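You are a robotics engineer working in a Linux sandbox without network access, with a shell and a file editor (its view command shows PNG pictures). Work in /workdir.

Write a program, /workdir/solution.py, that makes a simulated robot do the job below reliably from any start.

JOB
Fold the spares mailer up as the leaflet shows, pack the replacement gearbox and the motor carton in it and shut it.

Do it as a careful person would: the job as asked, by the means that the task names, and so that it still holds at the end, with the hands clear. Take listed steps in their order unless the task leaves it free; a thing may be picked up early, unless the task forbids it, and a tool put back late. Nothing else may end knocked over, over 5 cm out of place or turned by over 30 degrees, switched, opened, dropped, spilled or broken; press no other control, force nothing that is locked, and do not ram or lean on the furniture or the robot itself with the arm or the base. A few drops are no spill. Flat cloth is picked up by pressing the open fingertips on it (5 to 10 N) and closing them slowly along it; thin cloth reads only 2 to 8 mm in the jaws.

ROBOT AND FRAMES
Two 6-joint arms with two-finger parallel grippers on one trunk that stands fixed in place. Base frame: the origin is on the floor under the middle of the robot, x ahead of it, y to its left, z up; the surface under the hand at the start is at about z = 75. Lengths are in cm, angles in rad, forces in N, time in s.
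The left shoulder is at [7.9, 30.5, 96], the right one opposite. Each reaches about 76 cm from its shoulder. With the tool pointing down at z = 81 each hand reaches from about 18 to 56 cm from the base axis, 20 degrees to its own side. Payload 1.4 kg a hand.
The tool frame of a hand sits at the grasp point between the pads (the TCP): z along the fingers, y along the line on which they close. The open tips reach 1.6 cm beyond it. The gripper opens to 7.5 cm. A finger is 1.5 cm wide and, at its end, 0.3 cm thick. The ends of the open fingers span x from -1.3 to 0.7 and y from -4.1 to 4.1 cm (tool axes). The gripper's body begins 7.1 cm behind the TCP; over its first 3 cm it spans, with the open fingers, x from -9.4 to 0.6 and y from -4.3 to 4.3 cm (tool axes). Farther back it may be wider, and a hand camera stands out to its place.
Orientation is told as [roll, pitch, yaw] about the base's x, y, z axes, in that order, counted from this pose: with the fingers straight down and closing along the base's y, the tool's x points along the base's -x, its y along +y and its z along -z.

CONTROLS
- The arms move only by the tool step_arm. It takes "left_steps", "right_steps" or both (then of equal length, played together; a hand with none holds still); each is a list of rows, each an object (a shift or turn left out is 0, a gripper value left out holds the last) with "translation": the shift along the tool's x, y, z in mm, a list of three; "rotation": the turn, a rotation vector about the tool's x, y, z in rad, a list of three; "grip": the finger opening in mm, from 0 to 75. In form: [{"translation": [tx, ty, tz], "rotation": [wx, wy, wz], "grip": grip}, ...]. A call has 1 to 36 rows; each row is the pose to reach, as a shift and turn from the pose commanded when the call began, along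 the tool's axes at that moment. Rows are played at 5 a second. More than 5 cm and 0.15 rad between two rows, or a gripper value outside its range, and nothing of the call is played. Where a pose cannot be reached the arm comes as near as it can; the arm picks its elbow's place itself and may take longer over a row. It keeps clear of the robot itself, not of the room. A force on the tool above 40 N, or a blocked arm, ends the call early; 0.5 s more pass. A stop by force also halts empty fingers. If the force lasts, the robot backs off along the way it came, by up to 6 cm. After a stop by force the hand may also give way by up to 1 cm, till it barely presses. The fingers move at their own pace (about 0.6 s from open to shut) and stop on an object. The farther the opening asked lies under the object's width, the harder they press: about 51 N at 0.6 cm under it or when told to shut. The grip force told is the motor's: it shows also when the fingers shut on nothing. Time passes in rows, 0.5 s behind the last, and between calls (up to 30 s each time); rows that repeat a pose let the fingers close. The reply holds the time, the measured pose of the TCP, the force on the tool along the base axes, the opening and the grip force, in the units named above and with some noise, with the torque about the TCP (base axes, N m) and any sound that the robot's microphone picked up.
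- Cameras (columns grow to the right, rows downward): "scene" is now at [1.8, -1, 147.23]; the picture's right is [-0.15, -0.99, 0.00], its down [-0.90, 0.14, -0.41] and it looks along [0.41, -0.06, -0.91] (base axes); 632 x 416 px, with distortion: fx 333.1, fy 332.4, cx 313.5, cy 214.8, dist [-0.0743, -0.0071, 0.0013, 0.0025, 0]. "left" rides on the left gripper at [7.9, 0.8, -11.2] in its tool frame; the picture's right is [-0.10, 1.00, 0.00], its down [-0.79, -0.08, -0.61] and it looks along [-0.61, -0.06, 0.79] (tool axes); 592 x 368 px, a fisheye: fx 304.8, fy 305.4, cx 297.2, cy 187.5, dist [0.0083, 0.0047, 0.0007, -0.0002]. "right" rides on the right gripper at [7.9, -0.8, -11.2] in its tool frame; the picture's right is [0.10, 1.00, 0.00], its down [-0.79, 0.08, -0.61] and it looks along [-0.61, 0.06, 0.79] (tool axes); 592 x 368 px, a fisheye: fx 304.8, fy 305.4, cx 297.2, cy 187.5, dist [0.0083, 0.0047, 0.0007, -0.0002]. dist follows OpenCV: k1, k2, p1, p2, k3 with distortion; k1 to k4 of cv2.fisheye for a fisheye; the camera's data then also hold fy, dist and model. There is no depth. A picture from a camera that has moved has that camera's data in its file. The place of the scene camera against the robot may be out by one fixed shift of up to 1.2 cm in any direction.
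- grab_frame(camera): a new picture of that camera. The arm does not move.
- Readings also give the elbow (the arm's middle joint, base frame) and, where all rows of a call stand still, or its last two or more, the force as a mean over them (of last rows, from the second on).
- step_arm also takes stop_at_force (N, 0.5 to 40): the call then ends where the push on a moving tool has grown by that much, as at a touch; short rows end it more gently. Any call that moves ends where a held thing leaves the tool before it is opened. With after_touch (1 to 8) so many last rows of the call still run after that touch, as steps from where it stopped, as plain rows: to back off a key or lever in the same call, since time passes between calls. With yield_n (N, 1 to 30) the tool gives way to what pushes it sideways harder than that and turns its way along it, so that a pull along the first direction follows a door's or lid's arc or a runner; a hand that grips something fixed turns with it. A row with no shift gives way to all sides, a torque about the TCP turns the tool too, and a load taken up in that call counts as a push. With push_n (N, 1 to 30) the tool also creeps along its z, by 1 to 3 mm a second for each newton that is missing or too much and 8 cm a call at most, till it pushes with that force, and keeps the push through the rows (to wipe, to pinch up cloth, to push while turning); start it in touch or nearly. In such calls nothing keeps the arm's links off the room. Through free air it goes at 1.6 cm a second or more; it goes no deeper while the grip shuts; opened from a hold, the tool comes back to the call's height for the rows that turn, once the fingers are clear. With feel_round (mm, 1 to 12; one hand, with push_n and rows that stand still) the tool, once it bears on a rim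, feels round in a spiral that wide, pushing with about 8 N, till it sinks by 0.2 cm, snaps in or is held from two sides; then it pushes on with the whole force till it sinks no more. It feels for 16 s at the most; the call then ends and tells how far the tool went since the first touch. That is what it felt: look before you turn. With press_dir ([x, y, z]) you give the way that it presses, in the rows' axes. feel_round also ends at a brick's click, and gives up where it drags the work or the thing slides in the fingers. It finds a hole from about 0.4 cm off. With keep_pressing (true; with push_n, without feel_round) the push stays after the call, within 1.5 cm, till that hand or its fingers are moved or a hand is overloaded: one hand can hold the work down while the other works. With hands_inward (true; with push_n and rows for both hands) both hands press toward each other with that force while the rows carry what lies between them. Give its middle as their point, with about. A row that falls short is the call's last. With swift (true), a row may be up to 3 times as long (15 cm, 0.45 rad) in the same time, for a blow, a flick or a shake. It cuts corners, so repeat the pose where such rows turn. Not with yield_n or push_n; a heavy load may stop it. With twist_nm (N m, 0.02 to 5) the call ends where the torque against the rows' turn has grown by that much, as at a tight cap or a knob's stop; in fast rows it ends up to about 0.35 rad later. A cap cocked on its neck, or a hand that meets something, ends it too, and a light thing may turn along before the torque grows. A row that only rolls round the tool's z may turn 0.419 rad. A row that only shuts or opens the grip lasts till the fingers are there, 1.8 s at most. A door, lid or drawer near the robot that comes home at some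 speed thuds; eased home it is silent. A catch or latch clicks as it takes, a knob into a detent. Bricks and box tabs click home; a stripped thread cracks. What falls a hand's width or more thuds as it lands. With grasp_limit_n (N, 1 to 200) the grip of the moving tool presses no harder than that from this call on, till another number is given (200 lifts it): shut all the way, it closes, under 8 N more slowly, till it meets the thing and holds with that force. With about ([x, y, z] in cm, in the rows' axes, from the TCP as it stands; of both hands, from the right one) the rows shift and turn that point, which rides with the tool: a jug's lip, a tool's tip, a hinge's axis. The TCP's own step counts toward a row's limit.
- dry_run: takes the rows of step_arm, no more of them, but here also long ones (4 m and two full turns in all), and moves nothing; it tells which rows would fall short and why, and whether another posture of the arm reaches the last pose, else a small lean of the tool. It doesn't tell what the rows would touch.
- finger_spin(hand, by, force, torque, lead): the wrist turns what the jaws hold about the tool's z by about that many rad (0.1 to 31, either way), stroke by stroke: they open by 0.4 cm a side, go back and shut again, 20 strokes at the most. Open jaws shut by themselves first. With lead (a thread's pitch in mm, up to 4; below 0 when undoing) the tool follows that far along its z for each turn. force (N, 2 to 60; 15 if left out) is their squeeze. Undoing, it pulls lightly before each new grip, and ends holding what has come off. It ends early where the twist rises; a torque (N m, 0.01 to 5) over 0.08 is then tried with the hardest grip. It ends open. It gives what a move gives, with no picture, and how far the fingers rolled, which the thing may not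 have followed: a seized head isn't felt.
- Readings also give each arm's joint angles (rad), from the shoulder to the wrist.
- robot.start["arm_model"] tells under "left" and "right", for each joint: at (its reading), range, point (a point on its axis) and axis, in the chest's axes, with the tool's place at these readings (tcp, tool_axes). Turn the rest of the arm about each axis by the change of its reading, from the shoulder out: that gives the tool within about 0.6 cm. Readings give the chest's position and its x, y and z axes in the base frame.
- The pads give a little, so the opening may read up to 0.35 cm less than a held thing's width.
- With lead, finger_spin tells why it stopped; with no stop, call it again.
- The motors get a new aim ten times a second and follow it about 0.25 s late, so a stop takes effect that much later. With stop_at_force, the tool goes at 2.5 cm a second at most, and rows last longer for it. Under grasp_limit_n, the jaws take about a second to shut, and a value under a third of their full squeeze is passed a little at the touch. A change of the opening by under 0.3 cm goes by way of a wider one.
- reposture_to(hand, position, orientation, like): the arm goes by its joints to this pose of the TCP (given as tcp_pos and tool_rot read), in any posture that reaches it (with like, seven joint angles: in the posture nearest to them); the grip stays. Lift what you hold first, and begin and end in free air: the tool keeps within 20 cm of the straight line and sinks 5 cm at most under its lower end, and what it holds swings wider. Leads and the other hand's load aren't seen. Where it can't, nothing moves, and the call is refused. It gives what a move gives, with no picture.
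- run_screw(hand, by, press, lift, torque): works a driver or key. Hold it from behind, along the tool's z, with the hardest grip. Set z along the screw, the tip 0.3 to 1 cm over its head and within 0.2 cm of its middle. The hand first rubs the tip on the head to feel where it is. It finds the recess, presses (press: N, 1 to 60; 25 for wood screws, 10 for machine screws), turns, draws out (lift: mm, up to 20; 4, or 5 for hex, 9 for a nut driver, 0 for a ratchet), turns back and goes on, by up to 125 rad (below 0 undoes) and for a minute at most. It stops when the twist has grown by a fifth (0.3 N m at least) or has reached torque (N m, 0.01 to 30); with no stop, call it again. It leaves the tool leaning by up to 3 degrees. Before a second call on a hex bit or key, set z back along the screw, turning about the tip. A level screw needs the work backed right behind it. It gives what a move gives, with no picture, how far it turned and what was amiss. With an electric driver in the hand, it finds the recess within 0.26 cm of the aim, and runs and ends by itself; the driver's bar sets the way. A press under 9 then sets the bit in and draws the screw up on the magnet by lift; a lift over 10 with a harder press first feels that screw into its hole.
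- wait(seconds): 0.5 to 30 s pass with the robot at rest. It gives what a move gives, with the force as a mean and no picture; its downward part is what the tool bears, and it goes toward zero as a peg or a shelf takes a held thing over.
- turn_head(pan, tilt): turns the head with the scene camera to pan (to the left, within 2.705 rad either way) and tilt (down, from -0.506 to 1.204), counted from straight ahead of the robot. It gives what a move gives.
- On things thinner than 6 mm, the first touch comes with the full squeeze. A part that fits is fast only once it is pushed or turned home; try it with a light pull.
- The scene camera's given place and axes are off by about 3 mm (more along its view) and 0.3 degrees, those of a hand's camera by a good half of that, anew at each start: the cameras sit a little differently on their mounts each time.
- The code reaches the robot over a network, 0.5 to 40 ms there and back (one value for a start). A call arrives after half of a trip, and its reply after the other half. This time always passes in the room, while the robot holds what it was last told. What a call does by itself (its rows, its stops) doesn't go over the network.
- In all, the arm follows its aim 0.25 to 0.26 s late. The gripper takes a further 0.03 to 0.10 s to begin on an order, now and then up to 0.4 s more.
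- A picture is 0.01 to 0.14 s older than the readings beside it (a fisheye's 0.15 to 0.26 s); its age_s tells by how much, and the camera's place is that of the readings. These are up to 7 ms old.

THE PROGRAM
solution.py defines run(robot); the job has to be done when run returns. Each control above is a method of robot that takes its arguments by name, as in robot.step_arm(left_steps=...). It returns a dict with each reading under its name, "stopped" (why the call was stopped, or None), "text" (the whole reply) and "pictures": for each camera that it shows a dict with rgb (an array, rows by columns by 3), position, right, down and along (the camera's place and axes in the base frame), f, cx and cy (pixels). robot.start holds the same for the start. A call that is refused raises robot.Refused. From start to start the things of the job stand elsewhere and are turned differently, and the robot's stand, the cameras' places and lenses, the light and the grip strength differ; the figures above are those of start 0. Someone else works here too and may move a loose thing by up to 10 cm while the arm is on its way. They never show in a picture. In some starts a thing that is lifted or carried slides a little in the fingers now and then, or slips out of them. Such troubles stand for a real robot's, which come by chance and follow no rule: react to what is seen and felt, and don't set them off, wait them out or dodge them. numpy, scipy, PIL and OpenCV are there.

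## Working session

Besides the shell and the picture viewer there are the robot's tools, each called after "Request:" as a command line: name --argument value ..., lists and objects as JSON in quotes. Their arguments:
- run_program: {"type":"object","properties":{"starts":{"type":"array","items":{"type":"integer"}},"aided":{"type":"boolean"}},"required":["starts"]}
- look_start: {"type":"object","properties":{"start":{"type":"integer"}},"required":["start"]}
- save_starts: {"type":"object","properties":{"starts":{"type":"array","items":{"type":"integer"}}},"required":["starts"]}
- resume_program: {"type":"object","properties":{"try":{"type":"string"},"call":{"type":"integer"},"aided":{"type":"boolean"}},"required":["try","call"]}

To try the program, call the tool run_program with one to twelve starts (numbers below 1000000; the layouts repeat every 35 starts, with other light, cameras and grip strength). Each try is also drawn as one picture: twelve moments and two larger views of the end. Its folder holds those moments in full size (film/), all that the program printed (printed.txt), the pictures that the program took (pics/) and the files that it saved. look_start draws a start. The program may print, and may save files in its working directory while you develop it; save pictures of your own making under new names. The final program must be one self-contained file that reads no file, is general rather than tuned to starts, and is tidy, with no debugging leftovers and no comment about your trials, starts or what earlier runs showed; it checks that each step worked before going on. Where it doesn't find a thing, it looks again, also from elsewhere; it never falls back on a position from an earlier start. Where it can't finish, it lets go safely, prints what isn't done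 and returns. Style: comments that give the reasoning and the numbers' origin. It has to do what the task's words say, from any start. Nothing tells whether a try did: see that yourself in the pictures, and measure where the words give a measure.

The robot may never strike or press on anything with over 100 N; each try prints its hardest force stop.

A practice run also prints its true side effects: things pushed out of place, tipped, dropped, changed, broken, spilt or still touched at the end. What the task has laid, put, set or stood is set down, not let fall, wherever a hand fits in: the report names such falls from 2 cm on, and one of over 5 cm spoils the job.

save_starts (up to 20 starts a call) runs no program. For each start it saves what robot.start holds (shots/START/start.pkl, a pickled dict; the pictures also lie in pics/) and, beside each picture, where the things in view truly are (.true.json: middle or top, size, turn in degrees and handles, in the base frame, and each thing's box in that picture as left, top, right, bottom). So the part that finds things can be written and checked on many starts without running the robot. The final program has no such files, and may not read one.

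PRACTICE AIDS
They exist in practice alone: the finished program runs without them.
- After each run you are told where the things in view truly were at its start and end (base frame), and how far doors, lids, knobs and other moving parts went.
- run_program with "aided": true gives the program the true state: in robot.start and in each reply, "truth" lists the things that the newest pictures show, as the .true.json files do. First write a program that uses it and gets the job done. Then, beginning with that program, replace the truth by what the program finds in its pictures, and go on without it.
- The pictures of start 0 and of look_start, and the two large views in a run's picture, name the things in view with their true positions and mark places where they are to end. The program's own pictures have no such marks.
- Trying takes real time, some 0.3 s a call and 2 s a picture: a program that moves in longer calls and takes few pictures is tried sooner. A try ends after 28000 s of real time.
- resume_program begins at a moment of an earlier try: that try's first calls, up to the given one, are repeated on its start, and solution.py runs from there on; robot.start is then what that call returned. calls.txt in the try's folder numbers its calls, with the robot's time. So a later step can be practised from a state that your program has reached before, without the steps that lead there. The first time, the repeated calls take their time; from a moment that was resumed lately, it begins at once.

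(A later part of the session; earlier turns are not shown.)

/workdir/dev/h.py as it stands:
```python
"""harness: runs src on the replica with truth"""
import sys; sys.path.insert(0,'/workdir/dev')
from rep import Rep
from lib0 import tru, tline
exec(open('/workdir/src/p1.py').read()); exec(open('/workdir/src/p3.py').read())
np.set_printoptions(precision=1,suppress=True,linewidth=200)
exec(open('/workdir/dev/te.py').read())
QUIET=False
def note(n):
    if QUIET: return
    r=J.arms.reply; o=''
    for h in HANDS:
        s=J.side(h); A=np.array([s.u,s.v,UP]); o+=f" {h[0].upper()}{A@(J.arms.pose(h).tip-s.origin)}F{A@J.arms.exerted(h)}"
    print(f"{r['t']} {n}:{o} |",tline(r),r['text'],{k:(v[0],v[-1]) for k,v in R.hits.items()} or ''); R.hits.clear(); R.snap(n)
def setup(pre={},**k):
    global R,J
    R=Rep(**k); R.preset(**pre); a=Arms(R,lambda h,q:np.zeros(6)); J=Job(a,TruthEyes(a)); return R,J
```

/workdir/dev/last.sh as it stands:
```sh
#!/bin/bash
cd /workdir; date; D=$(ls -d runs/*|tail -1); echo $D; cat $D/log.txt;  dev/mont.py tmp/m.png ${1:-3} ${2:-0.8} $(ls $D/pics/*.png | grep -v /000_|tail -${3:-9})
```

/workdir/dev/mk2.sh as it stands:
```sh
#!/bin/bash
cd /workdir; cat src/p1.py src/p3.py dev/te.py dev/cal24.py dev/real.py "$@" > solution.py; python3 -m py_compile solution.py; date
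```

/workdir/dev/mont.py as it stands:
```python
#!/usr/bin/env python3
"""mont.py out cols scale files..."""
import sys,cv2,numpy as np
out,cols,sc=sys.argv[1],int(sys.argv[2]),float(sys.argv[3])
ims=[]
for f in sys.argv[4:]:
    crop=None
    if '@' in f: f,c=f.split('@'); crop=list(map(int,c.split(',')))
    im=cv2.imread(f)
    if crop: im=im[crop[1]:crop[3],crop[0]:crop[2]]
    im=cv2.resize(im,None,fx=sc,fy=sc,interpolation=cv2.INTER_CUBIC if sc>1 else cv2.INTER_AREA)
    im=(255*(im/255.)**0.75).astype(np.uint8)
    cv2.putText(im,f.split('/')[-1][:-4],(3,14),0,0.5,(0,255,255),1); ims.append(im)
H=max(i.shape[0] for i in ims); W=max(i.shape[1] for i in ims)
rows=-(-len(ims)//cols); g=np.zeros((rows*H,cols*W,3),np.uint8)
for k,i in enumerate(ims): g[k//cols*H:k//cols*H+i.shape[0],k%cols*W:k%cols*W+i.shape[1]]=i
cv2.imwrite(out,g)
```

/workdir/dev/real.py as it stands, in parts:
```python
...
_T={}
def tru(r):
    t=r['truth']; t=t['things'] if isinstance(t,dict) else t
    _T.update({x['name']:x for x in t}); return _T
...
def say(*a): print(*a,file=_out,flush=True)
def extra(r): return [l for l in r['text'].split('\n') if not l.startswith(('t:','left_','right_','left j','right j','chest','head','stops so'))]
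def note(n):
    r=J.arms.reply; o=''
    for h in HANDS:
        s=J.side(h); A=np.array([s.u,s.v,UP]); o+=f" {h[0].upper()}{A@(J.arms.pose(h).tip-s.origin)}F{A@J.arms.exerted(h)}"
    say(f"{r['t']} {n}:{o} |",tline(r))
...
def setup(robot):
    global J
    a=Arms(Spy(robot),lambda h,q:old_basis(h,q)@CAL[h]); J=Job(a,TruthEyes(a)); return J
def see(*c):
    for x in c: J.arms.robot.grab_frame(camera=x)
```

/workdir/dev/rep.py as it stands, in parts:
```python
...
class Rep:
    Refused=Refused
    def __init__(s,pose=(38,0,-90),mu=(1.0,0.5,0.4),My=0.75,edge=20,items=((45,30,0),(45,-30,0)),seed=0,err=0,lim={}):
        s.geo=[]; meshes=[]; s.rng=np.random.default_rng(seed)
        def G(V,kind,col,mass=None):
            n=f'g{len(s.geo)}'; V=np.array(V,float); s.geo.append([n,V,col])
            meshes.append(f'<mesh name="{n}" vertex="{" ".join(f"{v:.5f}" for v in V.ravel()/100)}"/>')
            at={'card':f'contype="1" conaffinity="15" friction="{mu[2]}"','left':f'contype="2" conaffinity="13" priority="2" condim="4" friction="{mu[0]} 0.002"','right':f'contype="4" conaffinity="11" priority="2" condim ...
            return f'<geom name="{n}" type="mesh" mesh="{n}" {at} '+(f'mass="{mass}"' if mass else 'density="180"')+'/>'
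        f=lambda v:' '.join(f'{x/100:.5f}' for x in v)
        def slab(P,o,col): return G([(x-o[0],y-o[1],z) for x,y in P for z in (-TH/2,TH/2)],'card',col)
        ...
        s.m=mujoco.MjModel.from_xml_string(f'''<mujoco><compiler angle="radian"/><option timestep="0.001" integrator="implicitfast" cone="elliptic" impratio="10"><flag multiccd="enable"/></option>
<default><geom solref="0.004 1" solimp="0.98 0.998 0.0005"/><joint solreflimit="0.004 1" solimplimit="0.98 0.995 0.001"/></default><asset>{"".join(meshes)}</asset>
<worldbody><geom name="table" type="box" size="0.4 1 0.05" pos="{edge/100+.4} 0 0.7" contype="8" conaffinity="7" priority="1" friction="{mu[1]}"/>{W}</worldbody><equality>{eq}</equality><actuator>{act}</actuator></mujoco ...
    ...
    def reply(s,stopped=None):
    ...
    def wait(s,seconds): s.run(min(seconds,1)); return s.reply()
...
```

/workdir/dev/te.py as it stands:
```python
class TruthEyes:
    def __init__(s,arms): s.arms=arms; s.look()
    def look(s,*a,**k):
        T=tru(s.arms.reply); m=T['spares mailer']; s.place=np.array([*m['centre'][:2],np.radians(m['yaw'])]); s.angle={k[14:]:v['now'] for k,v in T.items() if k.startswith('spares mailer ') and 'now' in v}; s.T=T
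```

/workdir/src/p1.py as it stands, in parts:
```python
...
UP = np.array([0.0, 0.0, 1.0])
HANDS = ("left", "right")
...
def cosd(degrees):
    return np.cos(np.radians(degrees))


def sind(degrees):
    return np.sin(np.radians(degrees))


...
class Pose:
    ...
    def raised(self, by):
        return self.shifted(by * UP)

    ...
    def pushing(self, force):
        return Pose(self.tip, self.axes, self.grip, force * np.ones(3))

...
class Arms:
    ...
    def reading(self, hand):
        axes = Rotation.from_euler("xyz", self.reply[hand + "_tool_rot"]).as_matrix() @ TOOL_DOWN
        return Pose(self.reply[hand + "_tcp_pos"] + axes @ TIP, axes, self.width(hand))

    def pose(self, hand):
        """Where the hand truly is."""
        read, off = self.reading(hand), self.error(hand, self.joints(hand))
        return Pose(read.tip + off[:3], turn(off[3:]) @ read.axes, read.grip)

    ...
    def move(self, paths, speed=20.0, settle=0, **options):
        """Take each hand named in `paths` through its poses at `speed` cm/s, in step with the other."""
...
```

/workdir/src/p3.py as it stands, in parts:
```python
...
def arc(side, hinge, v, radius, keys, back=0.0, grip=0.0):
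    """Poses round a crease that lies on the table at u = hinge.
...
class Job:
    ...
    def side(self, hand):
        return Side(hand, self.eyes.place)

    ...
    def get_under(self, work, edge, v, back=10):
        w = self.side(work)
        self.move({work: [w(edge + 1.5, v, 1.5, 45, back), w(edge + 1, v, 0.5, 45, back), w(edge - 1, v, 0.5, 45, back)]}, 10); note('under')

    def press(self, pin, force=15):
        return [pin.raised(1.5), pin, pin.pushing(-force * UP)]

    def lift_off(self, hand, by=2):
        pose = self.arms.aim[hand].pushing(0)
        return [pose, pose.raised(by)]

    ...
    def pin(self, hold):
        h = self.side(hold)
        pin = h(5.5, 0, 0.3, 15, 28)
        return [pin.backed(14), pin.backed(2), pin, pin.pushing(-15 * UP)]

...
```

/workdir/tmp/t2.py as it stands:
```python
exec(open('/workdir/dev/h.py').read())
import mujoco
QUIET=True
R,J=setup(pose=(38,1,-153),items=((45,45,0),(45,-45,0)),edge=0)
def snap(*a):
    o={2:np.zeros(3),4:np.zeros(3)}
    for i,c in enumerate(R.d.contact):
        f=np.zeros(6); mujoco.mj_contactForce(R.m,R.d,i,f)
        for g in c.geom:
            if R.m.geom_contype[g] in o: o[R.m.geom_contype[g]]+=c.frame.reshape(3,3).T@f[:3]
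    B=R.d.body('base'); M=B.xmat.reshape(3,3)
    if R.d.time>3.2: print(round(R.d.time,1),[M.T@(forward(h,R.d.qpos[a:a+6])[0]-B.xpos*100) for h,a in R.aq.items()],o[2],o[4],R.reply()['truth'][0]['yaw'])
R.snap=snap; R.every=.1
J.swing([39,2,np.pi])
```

View /workdir/tmp/m.png

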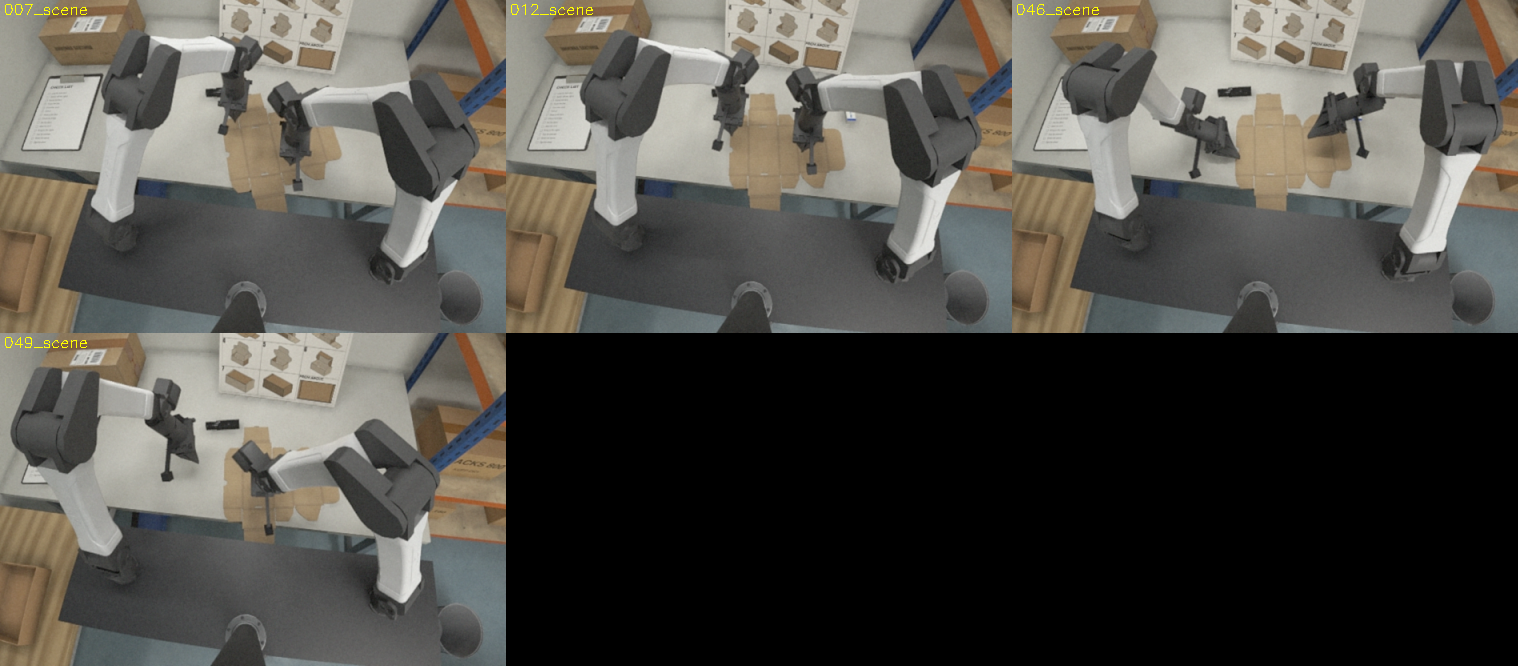

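```bash
cd /workdir && head -16 runs/020_start24/calls.txt | cut -c1-100; cat >> dev/real.py <<'E'
def sync(*hands):
    A=J.arms
    for h in hands or HANDS:
        p=A.reading(h); A.reply=A.robot.reposture_to(hand=h,position=A.reply[h+'_tcp_pos'],orientation=A.reply[h+'_tool_rot']); A.sent[h]=p; A.aim[h]=A.pose(h)
E
cat > dev/e12.py <<'E'
def run(robot):
    J=setup(robot); sync()
    hold,work='right','left'; h,w=J.side(hold),J.side(work); pin=h(0,2.5,.3,40,10)
    J.move({hold:[h(5,2.5,8,40,10)]+J.press(pin,22),work:w(13,2.5,6,-3,10)}); see('scene')
    for name,grip,out,back,butt in (('shut',0,-3,10,7),('shut',0,-3,10,13),('shut0',0,-3,0,7),('pad',3,10,0,7),('pad',3,10,10,7),('pad',3,35,0,7),('pad',3,10,0,13)):
        say(name,grip,out,back,butt)
        P=lambda a,r=6.05:w(4.65+r*cosd(a)-grip/2*cosd(out),2.5,r*sind(a)+grip/2*sind(out),out,back,grip)
        J.move({work:P(0,7).raised(1.5),hold:pin.pushing(-22*UP)},settle=1); J.move({work:[P(0,7),P(0,7).pushing(-2*UP)]},8)
        J.move({work:[P(0).pushing(-2*UP-3*w.u),P(0).pushing(-1.5*UP-butt*w.u)],hold:[pin.pushing(-22*UP),pin.pushing(-22*UP-butt/2*h.u)]},6,settle=1); note('butt')
        for a in (4,8,13,18):
            J.move({work:P(a).pushing(a/6*UP-butt*(cosd(a)*w.u+sind(a)*UP))},6); note(f' {a}')
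            if a>4 and _T['spares mailer front wall']['now']<1.5: break
        J.move({work:[P(20,7),P(0,8).raised(2)]})
E
sed -i "s/^def note(n):/ONLY=HANDS\ndef note(n):/; s/^    for h in HANDS:$/    for h in ONLY:/" dev/real.py; echo "ONLY=['left']" >> dev/e12.py; dev/mk2.sh dev/e12.py
```

```text
1 1.6 s step_arm
2 5.5 s step_arm
3 11.1 s step_arm
4 12.2 s step_arm
5 12.3 s grab_frame
6 14.8 s step_arm
7 17.8 s step_arm
8 18.9 s step_arm
9 19.0 s grab_frame
10 22.5 s step_arm
11 23.7 s step_arm
12 25.0 s step_arm
13 26.9 s step_arm
14 28.9 s step_arm
15 30.6 s step_arm
16 33.4 s step_arm
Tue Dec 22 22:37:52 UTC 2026
```

Request:
resume_program --try "020_start24" --call 8 --aided true

```text
start 24: the program ran to its end; ended at 81 s after 54 calls; force stops 0; side effects: spares box is still touched; picture: runs/021_start24/film.png
truly, at the start (base frame, cm): spares mailer middle [37.6, -1.3, 75.1], turned -107.0 degrees; replacement gearbox middle [55.8, 15.9, 76.0], turned 77.0 degrees; spares mailer inside top [38.0, -1.4, 75.3], turned -107.0 degrees; motor carton middle [53.0, -25.1, 76.0], turned 6.0 degrees; spares mailer right inner wall middle [32.2, -18.7, 75.1], turned to -0.0 degrees (shut 90.0, open 0.0); spares mailer left inner wall middle [43.0, 16.2, 75.1], turned to -0.0 degrees (shut 90.0, open 0.0); clipboard middle [45.5, 71.0, 75.9], turned -84.0 degrees; spares mailer left front ear middle [33.6, 11.0, 75.1], turned to -0.0 degrees (shut 90.0, open 0.0); spares mailer right wall top middle [33.2, -15.7, 75.1], turned to -0.0 degrees (shut 90.0, open 0.0); spares mailer left wall top middle [42.1, 13.1, 75.1], turned to -0.0 degrees (shut 90.0, open 0.0); packing box middle [-7.0, 63.0, 79.0], turned 3.0 degrees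; spares mailer left outer wall middle [41.1, 10.0, 75.1], turned to -0.0 degrees (shut 90.0, open 0.0); spares mailer right outer wall middle [34.1, -12.6, 75.1], turned to -0.0 degrees (shut 90.0, open 0.0); packing box lid middle [-7.5, 72.0, 89.0], turned to 105.0 degrees (shut 0.0, open 120.0); spares mailer right back ear middle [41.6, -13.5, 75.1], turned to 0.0 degrees (shut 90.0, open 0.0)
truly, at the end (base frame, cm): spares mailer middle [37.6, 1.5, 75.1], turned -173.0 degrees; replacement gearbox middle [57.5, 15.7, 76.0], turned 101.0 degrees; spares mailer inside top [37.6, 1.1, 75.3], turned -173.0 degrees; motor carton middle [53.0, -25.1, 76.0], turned 6.0 degrees; spares mailer front wall middle [36.6, 9.0, 75.1], turned to 0.0 degrees (shut 90.0, open 0.0); spares mailer back wall middle [38.5, -6.1, 75.1], turned to 0.0 degrees (shut 90.0, open 0.0); spares mailer right outer wall middle [25.9, 0.0, 75.2], turned to 0.4 degrees (shut 90.0, open 0.0); spares mailer right front ear middle [26.2, 7.5, 75.2], turned to 0.7 degrees (shut 90.0, open 0.0); spares mailer right back ear middle [28.1, -7.3, 75.2], turned to 0.4 degrees (shut 90.0, open 0.0); spares mailer right wall top middle [22.6, -0.5, 75.2], turned to -0.0 degrees (shut 90.0, open 0.0); spares mailer left front ear middle [47.1, 10.2, 75.2], turned to 0.1 degrees (shut 90.0, open 0.0); spares mailer lid middle [39.5, -13.5, 75.2], turned to -0.0 degrees (shut 90.0, open 0.0); spares mailer left back ear middle [48.9, -4.6, 75.2], turned to 0.5 degrees (shut 90.0, open 0.0); spares mailer left outer wall middle [49.3, 3.0, 75.2], turned to 0.1 degrees (shut 90.0, open 0.0); spares mailer right lid wing middle [29.7, -14.7, 75.2], turned to 0.3 degrees (shut 90.0, open 0.0); spares mailer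 right inner wall middle [19.4, -0.9, 75.2], turned to -0.0 degrees (shut 90.0, open 0.0)
truly, parts that move: spares mailer right inner wall turns from 90 (shut) to 0 (open) degrees: -0 at the start, -0 to -0 on the way, -0 at the end; spares mailer left inner wall turns from 90 (shut) to 0 (open) degrees: -0 at the start, -0 to -0 on the way, 0 at the end; spares mailer left front ear turns from 90 (shut) to 0 (open) degrees: -0 at the start, -0 to 0.1 on the way, 0.1 at the end; spares mailer right wall top turns from 90 (shut) to 0 (open) degrees: -0 at the start, -0 to -0 on the way, -0 at the end; spares mailer left wall top turns from 90 (shut) to 0 (open) degrees: -0 at the start, -0 to 0.1 on the way, 0.1 at the end; spares mailer left outer wall turns from 90 (shut) to 0 (open) degrees: -0 at the start, -0 to 0.1 on the way, 0.1 at the end; spares mailer right outer wall turns from 90 (shut) to 0 (open) degrees: -0 at the start, -0 to 0.5 on the way, 0.4 at the end; packing box lid turns from 0 (shut) to 120 (open) degrees: 105 at the start, 105 to 105 on the way, 105 at the end
```

```bash
cd /workdir && dev/last.sh 3 0.8 9 | sed 's/M\[.*tilt//'
```

```text
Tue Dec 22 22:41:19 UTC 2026
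runs/021_start24
shut 0 -3 10 7
28.6 butt: L[10.3  2.3  0.3]F[-6.4 -0.1 -3. ] | 0 
29.4  4: L[10.3  2.3  0.5]F[-6.2 -0.   0.2] | 0 
30.1  8: L[10.3  2.3  0.6]F[-5.9  0.2  2.7] | 0 F=2
30.8  13: L[10.3  2.3  1. ]F[-5.9  0.5  3.4] | 0 F=6
31.6  18: L[10.2  2.3  1.5]F[-5.7  0.6  4.1] | 0 F=10
shut 0 -3 10 13
37.7 butt: L[10.1  2.2  0.4]F[-12.3   0.   -3.3] | 0 
38.5  4: L[10.1  2.2  0.5]F[-12.1   0.2  -0.3] | 0 
39.2  8: L[10.1  2.2  0.6]F[-11.6   0.6   2.4] | 0 
shut0 0 -3 0 7
45.0 butt: L[10.3  2.2  0.2]F[-6.2  0.1 -2.4] | 0 
45.7  4: L[10.3  2.2  0.3]F[-5.9  0.   1.2] | 0 
46.4  8: L[10.3  2.2  0.5]F[-5.9  0.1  2.4] | 0 F=3
47.2  13: L[10.2  2.3  1. ]F[-5.7  0.2  3.1] | 0 F=8
47.9  18: L[10.1  2.3  1.4]F[-5.5 -0.   3.5] | 0 F=12
pad 3 10 0 7
53.5 butt: L[8.6 2.2 0.5]F[-6.   0.1 -2. ] | 0 
54.2  4: L[8.6 2.2 0.7]F[-5.6 -0.   0.9] | 0 
54.9  8: L[8.6 2.2 1. ]F[-5.2 -0.1  2.1] | 0 F=4
55.7  13: L[6.8 2.  2.3]F[-2.7 -0.6  0.1] | 0 
pad 3 10 10 7
61.2 butt: L[8.6 2.4 0.6]F[-6.4 -0.2 -2.8] | 0 
62.0  4: L[8.6 2.3 0.7]F[-5.1  0.3  2.2] | 0 
62.7  8: L[8.6 2.3 0.9]F[-4.6  0.5  3.8] | 0 F=2
63.5  13: L[6.2 1.8 2.5]F[-0.9 -0.   2.3] | 0 
pad 3 35 0 7
68.7 butt: L[8.9 2.4 1.4]F[-6.3  0.2 -2.4] | 0 
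69.4  4: L[8.9 2.4 1.5]F[-4.2  0.3  1.6] | 0 
70.1  8: L[8.4 2.7 2.1]F[-2.1 -0.4  2.1] | 0 
pad 3 10 0 13
76.5 butt: L[8.4 2.3 0.6]F[-11.6   0.1  -1.7] | 0 
77.2  4: L[8.4 2.2 0.7]F[-10.9   0.1   1.3] | 0 F=2
78.0  8: L[8.4 2.2 0.8]F[-10.2   0.2   3.1] | 0 F=2
78.7  13: L[8.4 2.2 1.2]F[-9.8  0.1  3.3] | 0 F=6
79.4  18: L[8.3 2.2 1.6]F[-9.6  0.   3.5] | 0 F=10
```

```bash
cd /workdir && python3 - <<'E'
s=open('dev/rep.py').read()
s=s.replace('<geom solref="0.004 1" solimp="0.98 0.998 0.0005"/>','<geom solref="{soft[0]} 1" solimp="{soft[1]} {soft[2]} 0.001"/>').replace("err=0,lim={}):","err=0,lim={},soft=(0.004,0.9,0.95)):").replace("mu=(1.0,0.5,0.4)","mu=(0.9,0.45,0.45)")
open('dev/rep.py','w').write(s)
s=open('dev/e12.py').read()
s=s.replace("J=setup(robot); sync()","J=robot").replace("; see('scene')","").replace("_T[","tru(J.arms.reply)[")
open('tmp/t2.py','w').write("exec(open('/workdir/dev/h.py').read())\nsay=print\n"+s+"\nR,J=setup(pose=(37.6,1.5,-173),items=((45,45,0),(45,-45,0)))\nrun(J); J.eyes.look(); print(J.eyes.angle)")
E
sed -i "s/^QUIET=False/QUIET=False; ONLY=HANDS/; s/^    for h in HANDS:$/    for h in ONLY:/" dev/h.py; python3 tmp/t2.py | sed 's/M\[.*tilt//; s/np.float64//g'
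```

```text
shut 0 -3 10 7
8.3 butt: L[10.6  2.5  0.1]F[-6.7 -0.1 -2.2] | 0   
8.9  4: L[10.5  2.4  0.2]F[-6.4  0.1  1.7] | 0 F=1  
9.5  8: L[10.5  2.4  0.7]F[-6.3  0.1  2. ] | 0 F=4  
10.1  13: L[10.3  2.4  1.2]F[-6.2  0.1  2.1] | 0 F=9  
10.7  18: L[6.2 1.  2.9]F[-0.6  0.2  0.5] | 0 F=1  
shut 0 -3 10 13
16.3 butt: L[10.2  2.4  0.2]F[-12.1  -0.1  -1.9] | 0   
16.9  4: L[10.1  2.3  0.3]F[-11.7   0.1   1.6] | 0 F=1  
17.5  8: L[10.   2.3  0.7]F[-11.5   0.1   1.5] | 0 F=4  
18.1  13: L[9.9 2.3 1.2]F[-11.3   0.1   1.2] | 0 F=9  
18.7  18: L[2.4 0.1 4. ]F[-0.6  0.3  0. ] | 0 F=1  
shut0 0 -3 0 7
23.9 butt: L[9.9 2.1 0. ]F[-5.5  0.2 -0.9] | 0   
24.5  4: L[9.8 2.1 0.3]F[-5.3  0.1  1.7] | 0 F=2  
25.1  8: L[9.7 2.1 0.7]F[-5.2  0.1  2. ] | 0 F=6  
25.7  13: L[9.6 2.1 1.2]F[-5.   0.1  2.3] | 0 F=10  
26.3  18: L[6.6 1.3 2.5]F[-0.6  0.1  0.5] | 0 F=1  
pad 3 10 0 7
31.3 butt: L[7.9 2.  0.5]F[-4.5  0.2 -0.6] | 0 F=1  
31.9  4: L[7.8 2.  0.8]F[-4.   0.2  2. ] | 0 F=3  
32.5  8: L[7.7 2.  1.3]F[-3.6  0.1  2.2] | 0 F=2  
33.1  13: L[5.6 1.3 2.8]F[-0.4  0.1  0.7] | 0 F=1  
pad 3 10 10 7
38.1 butt: L[7.7 2.1 0.7]F[-4.4  0.1 -0.9] | 0 F=1  
38.7  4: L[7.6 2.1 1. ]F[-3.7  0.3  2.2] | 0 F=3  
39.3  8: L[5.3 1.1 2.6]F[-0.4  0.2  0.7] | 0 F=1  
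pad 3 35 0 7
43.9 butt: L[7.8 2.2 1.9]F[-1.5  0.1 -0.5] | 0 F=1  
44.5  4: L[7.4 1.9 2.6]F[-0.   0.3  0.8] | 0 F=1  
45.1  8: L[7.3 1.8 3. ]F[0.3 0.4 1. ] | 0 F=1  
pad 3 10 0 13
50.9 butt: L[2.6 0.6 2.5]F[-0.5  0.   0.8] | 0 F=0  
51.5  4: L[2.3 0.3 3.3]F[0.2 0.4 1.1] | 0 F=0  
52.1  8: L[2.3 0.3 3.6]F[0.4 0.4 1.2] | 0 F=0  
{'front wall': (0.5), 'back wall': (0.1), 'lid': (-0.2), 'tuck flap': (0.0), 'right front ear': (0.2), 'right back ear': (0.2), 'right lid wing': (0.1), 'right outer wall': (0.3), 'right wall top': (-0.1), 'right inner wall': (-0.1), 'left front ear': (0.1), 'left back ear': (0.0), 'left lid wing': (-0.1), 'left outer wall': (0.3), 'left wall top': (-0.0), 'left inner wall': (-0.1)}
```

```bash
cd /workdir && cat > tmp/t2.py <<'E'
exec(open('/workdir/dev/h.py').read())
import itertools, multiprocessing as mp
def trial(a):
    soft,grip,o0,k,back,butt=a
    R,J=setup(pose=(37.6,1.5,180),items=((45,45,0),(45,-45,0)),soft=soft)
    hold,work='right','left'; h,w=J.side(hold),J.side(work); pin=h(3,2.5,.3,50,10)
    def P(a,r=6.05):
        out=o0+k*a; return w(4.65+r*cosd(a)-grip/2*cosd(out),2.5,r*sind(a)+grip/2*sind(out),out,back,grip)
    J.move({hold:J.press(pin,18),work:P(0,7).raised(1.5)},settle=1); J.move({work:[P(0,7),P(0,7).pushing(-4*UP)]},8)
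    J.move({work:[P(0).pushing(-4*UP-(butt+2)*w.u),P(0).pushing(-butt*w.u)]},6,settle=1)
    best=0
    for a in (8,16,26,36,46,56):
        J.move({work:P(a).pushing(2.2*(cosd(a)*UP-sind(a)*w.u)-butt*(cosd(a)*w.u+sind(a)*UP))},6)
    return round(np.degrees(R.mx[0]))
with mp.Pool(2) as p:
  for grip,o0,k in ((0,-3,0),(0,-3,-.5),(0,-3,-1),(0,-12,0),(0,-12,-.5),(0,5,-1),(6,0,-.5)):
    print(grip,o0,k,p.map(trial,[(s,grip,o0,k,b,f) for s in ((.004,.9,.95),(.004,.95,.99)) for b in (0,10) for f in (4.5,7)]))
E
time python3 tmp/t2.py
```

```text
0 -3 0 [22, 21, 14, 15, 30, 30, 28, 28]
0 -3 -0.5 [20, 21, 14, 14, 32, 33, 28, 24]
0 -3 -1 [14, 14, 14, 14, 20, 21, 14, 14]
0 -12 0 [16, 14, 14, 14, 25, 17, 21, 16]
0 -12 -0.5 [14, 14, 14, 14, 15, 17, 14, 14]
0 5 -1 [15, 15, 14, 14, 25, 28, 22, 23]
6 0 -0.5 [14, 15, 14, 14, 24, 28, 18, 22]
real	1m5.589s
user	2m5.542s
sys	0m0.148s
```

```bash
cd /workdir && cat > dev/e12.py <<'E'
def run(robot):
    global ONLY
    J=setup(robot); sync()
    hold,work='right','left'; h,w=J.side(hold),J.side(work); pin=h(2,2.5,.3,45,10); ONLY=[work]
    J.move({hold:[h(5,2.5,8,40,10)]+J.press(pin,15),work:w(13,2.5,6,-3,10)}); see('scene')
    def catch(hinge,L,v,o0,k,back,butt):
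        say(hinge,o0,k,back,butt)
        P=lambda a,r=L+.2:w(hinge+r*cosd(a),v,r*sind(a),o0+k*a,back)
        J.move({work:P(0,L+1.2).raised(1.5)},settle=1); J.move({work:[P(0,L+1.2),P(0,L+1.2).pushing(-6*UP)]},8); note('down')
        J.move({work:[P(0).pushing(-3*UP-3*w.u),P(0).pushing(-3*UP-(butt+2)*w.u),P(0).pushing(-3*UP-butt*w.u)]},6); note('butt')
        return lambda a:P(a).pushing(2.5*(cosd(a)*UP-sind(a)*w.u)-butt*(cosd(a)*w.u+sind(a)*UP))
    for o0,back,butt in ((-3,0,5),(-3,10,5),(3,0,7)):
        P=catch(4.65,5.85,2.5,o0,0,back,butt); J.move({work:[P(8),P(16)]},6); note('16')
        for t in (2,5): J.arms.reply=J.arms.robot.wait(seconds=t); note('wait')
        J.move({work:[w(12,2.5,2)]})
    P=catch(4.65,5.85,2.5,-3,0,0,6)
    for a in (15,30,45,60): J.move({work:[P(a-7),P(a)]},6); note(a)
    J.move({work:[w(11,2.5,4),w(14,0,5,45,10)],hold:J.lift_off(hold)+[h(26,0,6)]}); note('off')
    hold,work=work,hold; h,w=w,h; ONLY=[work]
    J.move({hold:[h(-8,0,6,45,10)]+J.press(h(-12,0,.3,45,10))})
    P=catch(19.5,5.35,0,-3,.3,0,6)
    for a in (15,30,45,60): J.move({work:[P(a-7),P(a)]},6); note(a)
    J.move({work:[w(26,0,4)],hold:J.lift_off(hold)+[h(9,2.5,6,45)]}); note('off')
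    J.move({hold:J.press(h(9,2.5,.3,45),10)}); note('flat'); J.move({hold:J.lift_off(hold,6)}); note('off'); see('scene')
E
dev/mk2.sh dev/e12.py
```

```text
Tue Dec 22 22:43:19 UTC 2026
```

Request:
resume_program --try "020_start24" --call 8 --aided true

```text
start 24: the program ran to its end; ended at 99 s after 45 calls; force stops 0; side effects: none; picture: runs/022_start24/film.png
truly, at the start (base frame, cm): spares mailer middle [37.6, -1.3, 75.1], turned -107.0 degrees; replacement gearbox middle [55.8, 15.9, 76.0], turned 77.0 degrees; spares mailer inside top [38.0, -1.4, 75.3], turned -107.0 degrees; motor carton middle [53.0, -25.1, 76.0], turned 6.0 degrees; spares mailer right inner wall middle [32.2, -18.7, 75.1], turned to -0.0 degrees (shut 90.0, open 0.0); spares mailer left inner wall middle [43.0, 16.2, 75.1], turned to -0.0 degrees (shut 90.0, open 0.0); clipboard middle [45.5, 71.0, 75.9], turned -84.0 degrees; spares mailer left front ear middle [33.6, 11.0, 75.1], turned to -0.0 degrees (shut 90.0, open 0.0); spares mailer right wall top middle [33.2, -15.7, 75.1], turned to -0.0 degrees (shut 90.0, open 0.0); spares mailer left wall top middle [42.1, 13.1, 75.1], turned to -0.0 degrees (shut 90.0, open 0.0); packing box middle [-7.0, 63.0, 79.0], turned 3.0 degrees; spares mailer left outer wall middle [41.1, 10.0, 75.1], turned to -0.0 degrees (shut 90.0, open 0.0); spares mailer right outer wall middle [34.1, -12.6, 75.1], turned to -0.0 degrees (shut 90.0, open 0.0); packing box lid middle [-7.5, 72.0, 89.0], turned to 105.0 degrees (shut 0.0, open 120.0); spares mailer right back ear middle [41.6, -13.5, 75.1], turned to 0.0 degrees (shut 90.0, open 0.0)
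truly, at the end (base frame, cm): spares mailer middle [37.6, 1.4, 75.2], turned -173.0 degrees; replacement gearbox middle [57.5, 15.7, 76.0], turned 101.0 degrees; spares mailer inside top [37.6, 1.0, 75.3], turned -173.0 degrees; motor carton middle [53.0, -25.1, 76.0], turned 6.0 degrees; spares mailer tuck flap middle [40.4, -20.5, 75.2], turned to -0.0 degrees (shut 90.0, open 0.0); spares mailer front wall middle [36.6, 8.9, 75.2], turned to 0.0 degrees (shut 90.0, open 0.0); spares mailer right front ear middle [26.2, 7.5, 75.2], turned to 0.6 degrees (shut 90.0, open 0.0); spares mailer lid middle [39.5, -13.5, 75.2], turned to 0.1 degrees (shut 90.0, open 0.0); spares mailer right lid wing middle [29.7, -14.7, 75.2], turned to 0.6 degrees (shut 90.0, open 0.0); spares mailer left front ear middle [47.1, 10.1, 75.2], turned to 0.1 degrees (shut 90.0, open 0.0); spares mailer right outer wall middle [25.9, -0.1, 75.2], turned to 0.1 degrees (shut 90.0, open 0.0); spares mailer left lid wing middle [49.2, -12.2, 75.2], turned to 0.4 degrees (shut 90.0, open 0.0); spares mailer right wall top middle [22.6, -0.5, 75.2], turned to -0.0 degrees (shut 90.0, open 0.0); spares mailer back wall middle [38.5, -6.1, 75.2], turned to -0.1 degrees (shut 90.0, open 0.0); spares mailer left outer wall middle [49.3, 2.9, 75.2], turned to 0.2 degrees (shut 90.0, open 0.0); spares mailer right inner wall middle [19.4, -0.9, 75.2], turned to -0.0 degrees (shut 90.0, open 0.0)
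truly, parts that move: spares mailer right inner wall turns from 90 (shut) to 0 (open) degrees: -0 at the start, -0 to -0 on the way, -0 at the end; spares mailer left inner wall turns from 90 (shut) to 0 (open) degrees: -0 at the start, -0 to -0 on the way, -0 at the end; spares mailer left front ear turns from 90 (shut) to 0 (open) degrees: -0 at the start, -0 to 0.1 on the way, 0.1 at the end; spares mailer right wall top turns from 90 (shut) to 0 (open) degrees: -0 at the start, -0 to -0 on the way, -0 at the end; spares mailer left wall top turns from 90 (shut) to 0 (open) degrees: -0 at the start, -0 to -0 on the way, 0 at the end; spares mailer left outer wall turns from 90 (shut) to 0 (open) degrees: -0 at the start, -0 to 0.2 on the way, 0.2 at the end; spares mailer right outer wall turns from 90 (shut) to 0 (open) degrees: -0 at the start, -0 to 0.2 on the way, 0.1 at the end; packing box lid turns from 0 (shut) to 120 (open) degrees: 105 at the start, 105 to 105 on the way, 105 at the end
```

```bash
cd /workdir && dev/last.sh 3 0.8 9 | sed 's/M\[.*tilt//'
```

```text
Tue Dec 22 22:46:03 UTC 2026
runs/022_start24
4.65 -3 0 0 5
26.3 down: L[11.7  2.4  0.1]F[-0.2  0.3 -6.7] | 0 
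28.4 butt: L[10.4  2.3  0.1]F[-4.8 -0.  -3.8] | 0 
29.6 16: L[10.3  2.3  1.1]F[-4.5  0.1  4.6] | 0 F=8
32.1 wait: L[10.3  2.3  1.1]F[-4.5  0.   4.6] | 0 F=9
37.6 wait: L[10.2  2.3  1.2]F[-4.5  0.2  4.1] | 0 F=9
4.65 -3 0 10 5
41.2 down: L[11.7  2.4  0.2]F[-0.2 -0.1 -7.5] | 0 
43.6 butt: L[10.3  2.4  0.3]F[-4.6 -0.3 -4.6] | 0 
44.7 16: L[10.2  2.4  1.4]F[-4.6  0.4  3.6] | 0 F=9
47.2 wait: L[10.2  2.4  1.4]F[-4.6  0.4  3.6] | 0 F=9
52.8 wait: L[10.1  2.4  1.4]F[-4.6  0.4  3.6] | 0 F=10
4.65 3 0 0 7
56.0 down: L[11.7  2.6  0.1]F[-0.3  0.  -6.5] | 0 
58.4 butt: L[10.2  2.4  0.2]F[-6.4 -0.2 -3.6] | 0 
59.5 16: L[10.1  2.3  1.2]F[-6.1 -0.1  3.6] | 0 F=9
62.1 wait: L[10.1  2.3  1.2]F[-6.1 -0.1  3.6] | 0 F=9
67.6 wait: L[10.   2.3  1.2]F[-6.  -0.1  3.6] | 0 F=9
4.65 -3 0 0 6
70.8 down: L[11.7  2.4  0.1]F[ 0.1  0.1 -6.9] | 0 
72.9 butt: L[10.2  2.1  0.2]F[-5.3  0.2 -3.9] | 0 
74.0 15: L[10.   2.1  1.2]F[-5.2  0.2  3.2] | 0 F=8
75.0 30: L[6.8 1.6 3.5]F[-2.   0.1 -1. ] | 0 
75.9 45: L[5.5 1.1 4.3]F[-0.4  0.5  0.2] | 0 
76.9 60: L[4.7 1.5 5. ]F[ 0.1  0.1 -0.5] | 0 
80.8 off: L[14.  -0.2  5.1]F[-1.4 -0.2 -0.8] | 0 
19.5 -3 0.3 0 6
86.8 down: R[26.  -0.  -0.1]F[ 0.2  0.3 -5.1] | 0 
88.8 butt: R[24.9 -0.1 -0.1]F[-5.4  0.  -2.6] | 0 
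89.9 15: R[24.7 -0.1  1.1]F[-6.6  0.3  2.9] | 0 T=8
90.9 30: R[24.6  0.   2. ]F[-6.9  0.3  3.4] | 0 LID=4 T=9
91.8 45: R[21.4  0.3  3.5]F[-0.9  0.2  1.5] | 0 
92.7 60: R[20.2  0.5  4.2]F[ 0.2 -0.1  1.4] | 0 
95.5 off: R[25.9  0.1  3.8]F[ 0.3 -0.1  0.9] | 0 
97.4 flat: R[25.9  0.1  3.8]F[ 0.3 -0.1  0.9] | 0 
98.8 off: R[25.9  0.1  3.8]F[ 0.3 -0.1  0.9] | 0 
```

```bash
cd /workdir && cat > dev/e12.py <<'E'
def run(robot):
    global ONLY
    J=setup(robot); sync()
    hold,work='right','left'; h,w=J.side(hold),J.side(work); pin=h(2,2.5,.3,45,10); ONLY=[work]
    J.move({hold:[h(5,2.5,8,40,10)]+J.press(pin,22),work:w(13,2.5,6,-3,10)}); see('scene')
    def catch(name,hinge,L,v,o0,k,butt,grip):
        say(hinge,o0,k,butt,grip); pin=J.arms.aim[hold]
        Q=lambda a,r=L+.2:w(hinge+r*cosd(a)-grip/2*cosd(o0+k*a),v,r*sind(a)+grip/2*sind(o0+k*a),o0+k*a,0,grip)
        J.move({work:Q(0,L+1.2).raised(1.5),hold:pin.pushing(-22*UP)},settle=1); J.move({work:[Q(0,L+1.2),Q(0,L+1.2).pushing(-4*UP)]},8)
        J.move({work:[Q(0).pushing(-4*UP-4*w.u),Q(0).pushing(-6*UP-butt*w.u)],hold:[pin.pushing(-22*UP),pin.pushing(-22*UP-butt/2*h.u)]},8); note('butt')
        P=lambda a:Q(a).pushing(4*(cosd(a)*UP-sind(a)*w.u)-butt*(cosd(a)*w.u+sind(a)*UP))
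        for a in (12,18,24,32,42,55):
            J.move({work:P(a)},6); note(a)
            if _T['spares mailer '+name]['now']<a/3: break
        J.move({work:[Q(a-20),Q(a-20,L+2).raised(2)],hold:pin.pushing(-22*UP)}); note('off')
        return _T['spares mailer '+name]['now']>10
    for o0,k,butt,grip in ((0,0,11,0),(3,0,11,3),(0,0,16,0),(3,0,16,3)):
        if catch('front wall',4.65,5.85,2.5,o0,k,butt,grip): break
    else: return
    J.get_under(work,10.5,2.5); a0=5
    for a in (30,60,90,110,130,150):
        J.move({work:arc(w,4.65,2.5,4.7,[(a0,45,1,4),(a,45-a/10,1,4)],10)},6,settle=1); note(a); a0=a
    J.move({work:arc(w,4.65,2.5,4.7,[(140,30,0,3),(50,45,0,0)],10)+[w(14,0,8,45)]}); note('off'); see('scene')
E
dev/mk2.sh dev/e12.py
```

```text
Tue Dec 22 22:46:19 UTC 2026
```

Request:
resume_program --try "020_start24" --call 8 --aided true

```text
start 24: the program ran to its end; ended at 69 s after 42 calls; force stops 0; side effects: spares box is still touched; picture: runs/023_start24/film.png
truly, at the start (base frame, cm): spares mailer middle [37.6, -1.3, 75.1], turned -107.0 degrees; replacement gearbox middle [55.8, 15.9, 76.0], turned 77.0 degrees; spares mailer inside top [38.0, -1.4, 75.3], turned -107.0 degrees; motor carton middle [53.0, -25.1, 76.0], turned 6.0 degrees; spares mailer right inner wall middle [32.2, -18.7, 75.1], turned to -0.0 degrees (shut 90.0, open 0.0); spares mailer left inner wall middle [43.0, 16.2, 75.1], turned to -0.0 degrees (shut 90.0, open 0.0); clipboard middle [45.5, 71.0, 75.9], turned -84.0 degrees; spares mailer left front ear middle [33.6, 11.0, 75.1], turned to -0.0 degrees (shut 90.0, open 0.0); spares mailer right wall top middle [33.2, -15.7, 75.1], turned to -0.0 degrees (shut 90.0, open 0.0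); spares mailer left wall top middle [42.1, 13.1, 75.1], turned to -0.0 degrees (shut 90.0, open 0.0); packing box middle [-7.0, 63.0, 79.0], turned 3.0 degrees; spares mailer left outer wall middle [41.1, 10.0, 75.1], turned to -0.0 degrees (shut 90.0, open 0.0); spares mailer right outer wall middle [34.1, -12.6, 75.1], turned to -0.0 degrees (shut 90.0, open 0.0); packing box lid middle [-7.5, 72.0, 89.0], turned to 105.0 degrees (shut 0.0, open 120.0); spares mailer right back ear middle [41.6, -13.5, 75.1], turned to 0.0 degrees (shut 90.0, open 0.0)
truly, at the end (base frame, cm): spares mailer middle [37.6, 1.4, 75.1], turned -173.0 degrees; replacement gearbox middle [57.5, 15.7, 76.0], turned 101.0 degrees; spares mailer inside top [37.6, 1.1, 75.3], turned -173.0 degrees; motor carton middle [53.0, -25.1, 76.0], turned 6.0 degrees; spares mailer back wall middle [38.5, -6.1, 75.2], turned to 0.2 degrees (shut 90.0, open 0.0); spares mailer right back ear middle [28.1, -7.3, 75.2], turned to 0.4 degrees (shut 90.0, open 0.0); spares mailer front wall middle [36.9, 7.0, 77.9], turned to 72.1 degrees (shut 90.0, open 0.0); spares mailer right outer wall middle [25.9, 0.0, 75.2], turned to 0.0 degrees (shut 90.0, open 0.0); spares mailer right front ear middle [26.5, 5.6, 77.8], turned to -0.7 degrees (shut 90.0, open 0.0); spares mailer lid middle [39.5, -13.5, 75.2], turned to -0.0 degrees (shut 90.0, open 0.0); spares mailer right wall top middle [22.6, -0.5, 75.2], turned to -0.0 degrees (shut 90.0, open 0.0); spares mailer right lid wing middle [29.7, -14.7, 75.2], turned to 0.3 degrees (shut 90.0, open 0.0); spares mailer left back ear middle [48.9, -4.6, 75.2], turned to 0.5 degrees (shut 90.0, open 0.0); spares mailer left outer wall middle [49.3, 2.9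, 75.2], turned to 0.0 degrees (shut 90.0, open 0.0); spares mailer left front ear middle [47.3, 8.3, 77.8], turned to -0.7 degrees (shut 90.0, open 0.0); spares mailer right inner wall middle [19.5, -0.9, 75.2], turned to -0.0 degrees (shut 90.0, open 0.0)
truly, parts that move: spares mailer right inner wall turns from 90 (shut) to 0 (open) degrees: -0 at the start, -0 to -0 on the way, -0 at the end; spares mailer left inner wall turns from 90 (shut) to 0 (open) degrees: -0 at the start, -0 to -0 on the way, -0 at the end; spares mailer left front ear turns from 90 (shut) to 0 (open) degrees: -0 at the start, -10.9 to 0.1 on the way, -0.7 at the end; spares mailer right wall top turns from 90 (shut) to 0 (open) degrees: -0 at the start, -0 to -0 on the way, -0 at the end; spares mailer left wall top turns from 90 (shut) to 0 (open) degrees: -0 at the start, -0 to -0 on the way, -0 at the end; spares mailer left outer wall turns from 90 (shut) to 0 (open) degrees: -0 at the start, -0 to 0.1 on the way, 0 at the end; spares mailer right outer wall turns from 90 (shut) to 0 (open) degrees: -0 at the start, -0 to 0.1 on the way, 0 at the end; packing box lid turns from 0 (shut) to 120 (open) degrees: 105 at the start, 105 to 105 on the way, 105 at the end
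```

```bash
cd /workdir && dev/last.sh 3 0.8 9 | sed 's/M\[.*tilt//'
```

```text
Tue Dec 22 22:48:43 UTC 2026
runs/023_start24
4.65 0 0 11 0
28.2 butt: L[10.2  2.3  0.2]F[-10.1   0.1  -6.1] | 0 
29.3 12: L[10.1  2.3  1.1]F[-10.5   0.    2.9] | 0 F=8
30.1 18: L[10.   2.3  1.5]F[-10.4   0.    3.2] | 0 F=12
30.8 24: L[9.9 2.3 1.7]F[-10.1   0.2   3.8] | 0 F=14
31.5 32: L[9.8 2.4 2.2]F[-10.3   0.1   3.3] | 0 F=19
32.3 42: L[9.6 2.3 2.8]F[-10.5   0.4   2.1] | 0 F=26
33.0 55: L[3.7 1.6 4.4]F[-2.   0.1  0.6] | 0 F=7
34.1 off: L[10.8  2.5  6.5]F[ 0.2 -0.1  0.3] | 0 F=7
4.65 3 0 11 3
38.4 butt: L[8.5 2.3 0.4]F[-10.2   0.   -6.9] | 0 
39.5 12: L[8.3 2.2 1.6]F[-10.3  -0.2   1.3] | 0 F=12
40.2 18: L[8.2 2.2 1.9]F[-10.    0.    1.2] | 0 F=15
41.0 24: L[8.1 2.3 2.3]F[-9.9  0.1  1.6] | 0 F=18
41.7 32: L[8.  2.3 2.7]F[-10.    0.1   1. ] | 0 F=23
42.5 42: L[2.5 1.3 4.7]F[-2.3  0.1 -0.2] | 0 F=7
43.8 off: L[10.4  2.4  4.9]F[ 0.3 -0.   0.7] | 0 F=7
4.65 0 0 16 0
48.4 butt: L[10.1  2.4  0.2]F[-14.8  -0.2  -6.3] | 0 F=7
49.6 12: L[9.8 2.4 1.4]F[-15.2  -0.3   0.1] | 0 F=19
50.3 18: L[9.7 2.4 1.8]F[-14.9  -0.3  -0.2] | 0 F=23
51.0 24: L[9.6 2.4 2.1]F[-14.3  -0.1   0.1] | 0 F=26
51.8 32: L[9.3 2.4 2.6]F[-14.   -0.2  -1. ] | 0 F=31
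52.7 42: L[8.9 2.4 3.2]F[-13.2  -0.2  -3. ] | 0 F=39
53.4 55: L[8.2 2.5 4. ]F[-11.7   0.2  -5.9] | 0 F=50
54.8 off: L[11.1  2.3  6.5]F[-0.3  0.6  0. ] | 0 F=22
57.5 under: L[9.6 2.6 0.5]F[-1.2 -0.3 -0.8] | 0 F=22
59.3 30: L[8.1 2.5 2.8]F[0.2 0.2 2.8] | 0 F=43
60.6 60: L[7.  2.5 3.8]F[-1.4  0.5  3. ] | 0 F=58
62.0 90: L[5.3 2.6 4.1]F[-4.7  0.2 -0. ] | 0 F=80
63.2 110: L[3.8 2.6 4. ]F[-5.2  0.2 -3.2] | 0 F=103
64.3 130: L[2.2 2.6 3.3]F[-3.9  0.  -4.5] | 0 F=129
65.7 150: L[1.6 2.6 2.7]F[ -7.7  -0.9 -11.7] | 0 F=140 lfe=-11 rfe=-11
68.6 off: L[14.   0.   8.2]F[-0.9 -0.1 -0.6] | 0 F=72
```

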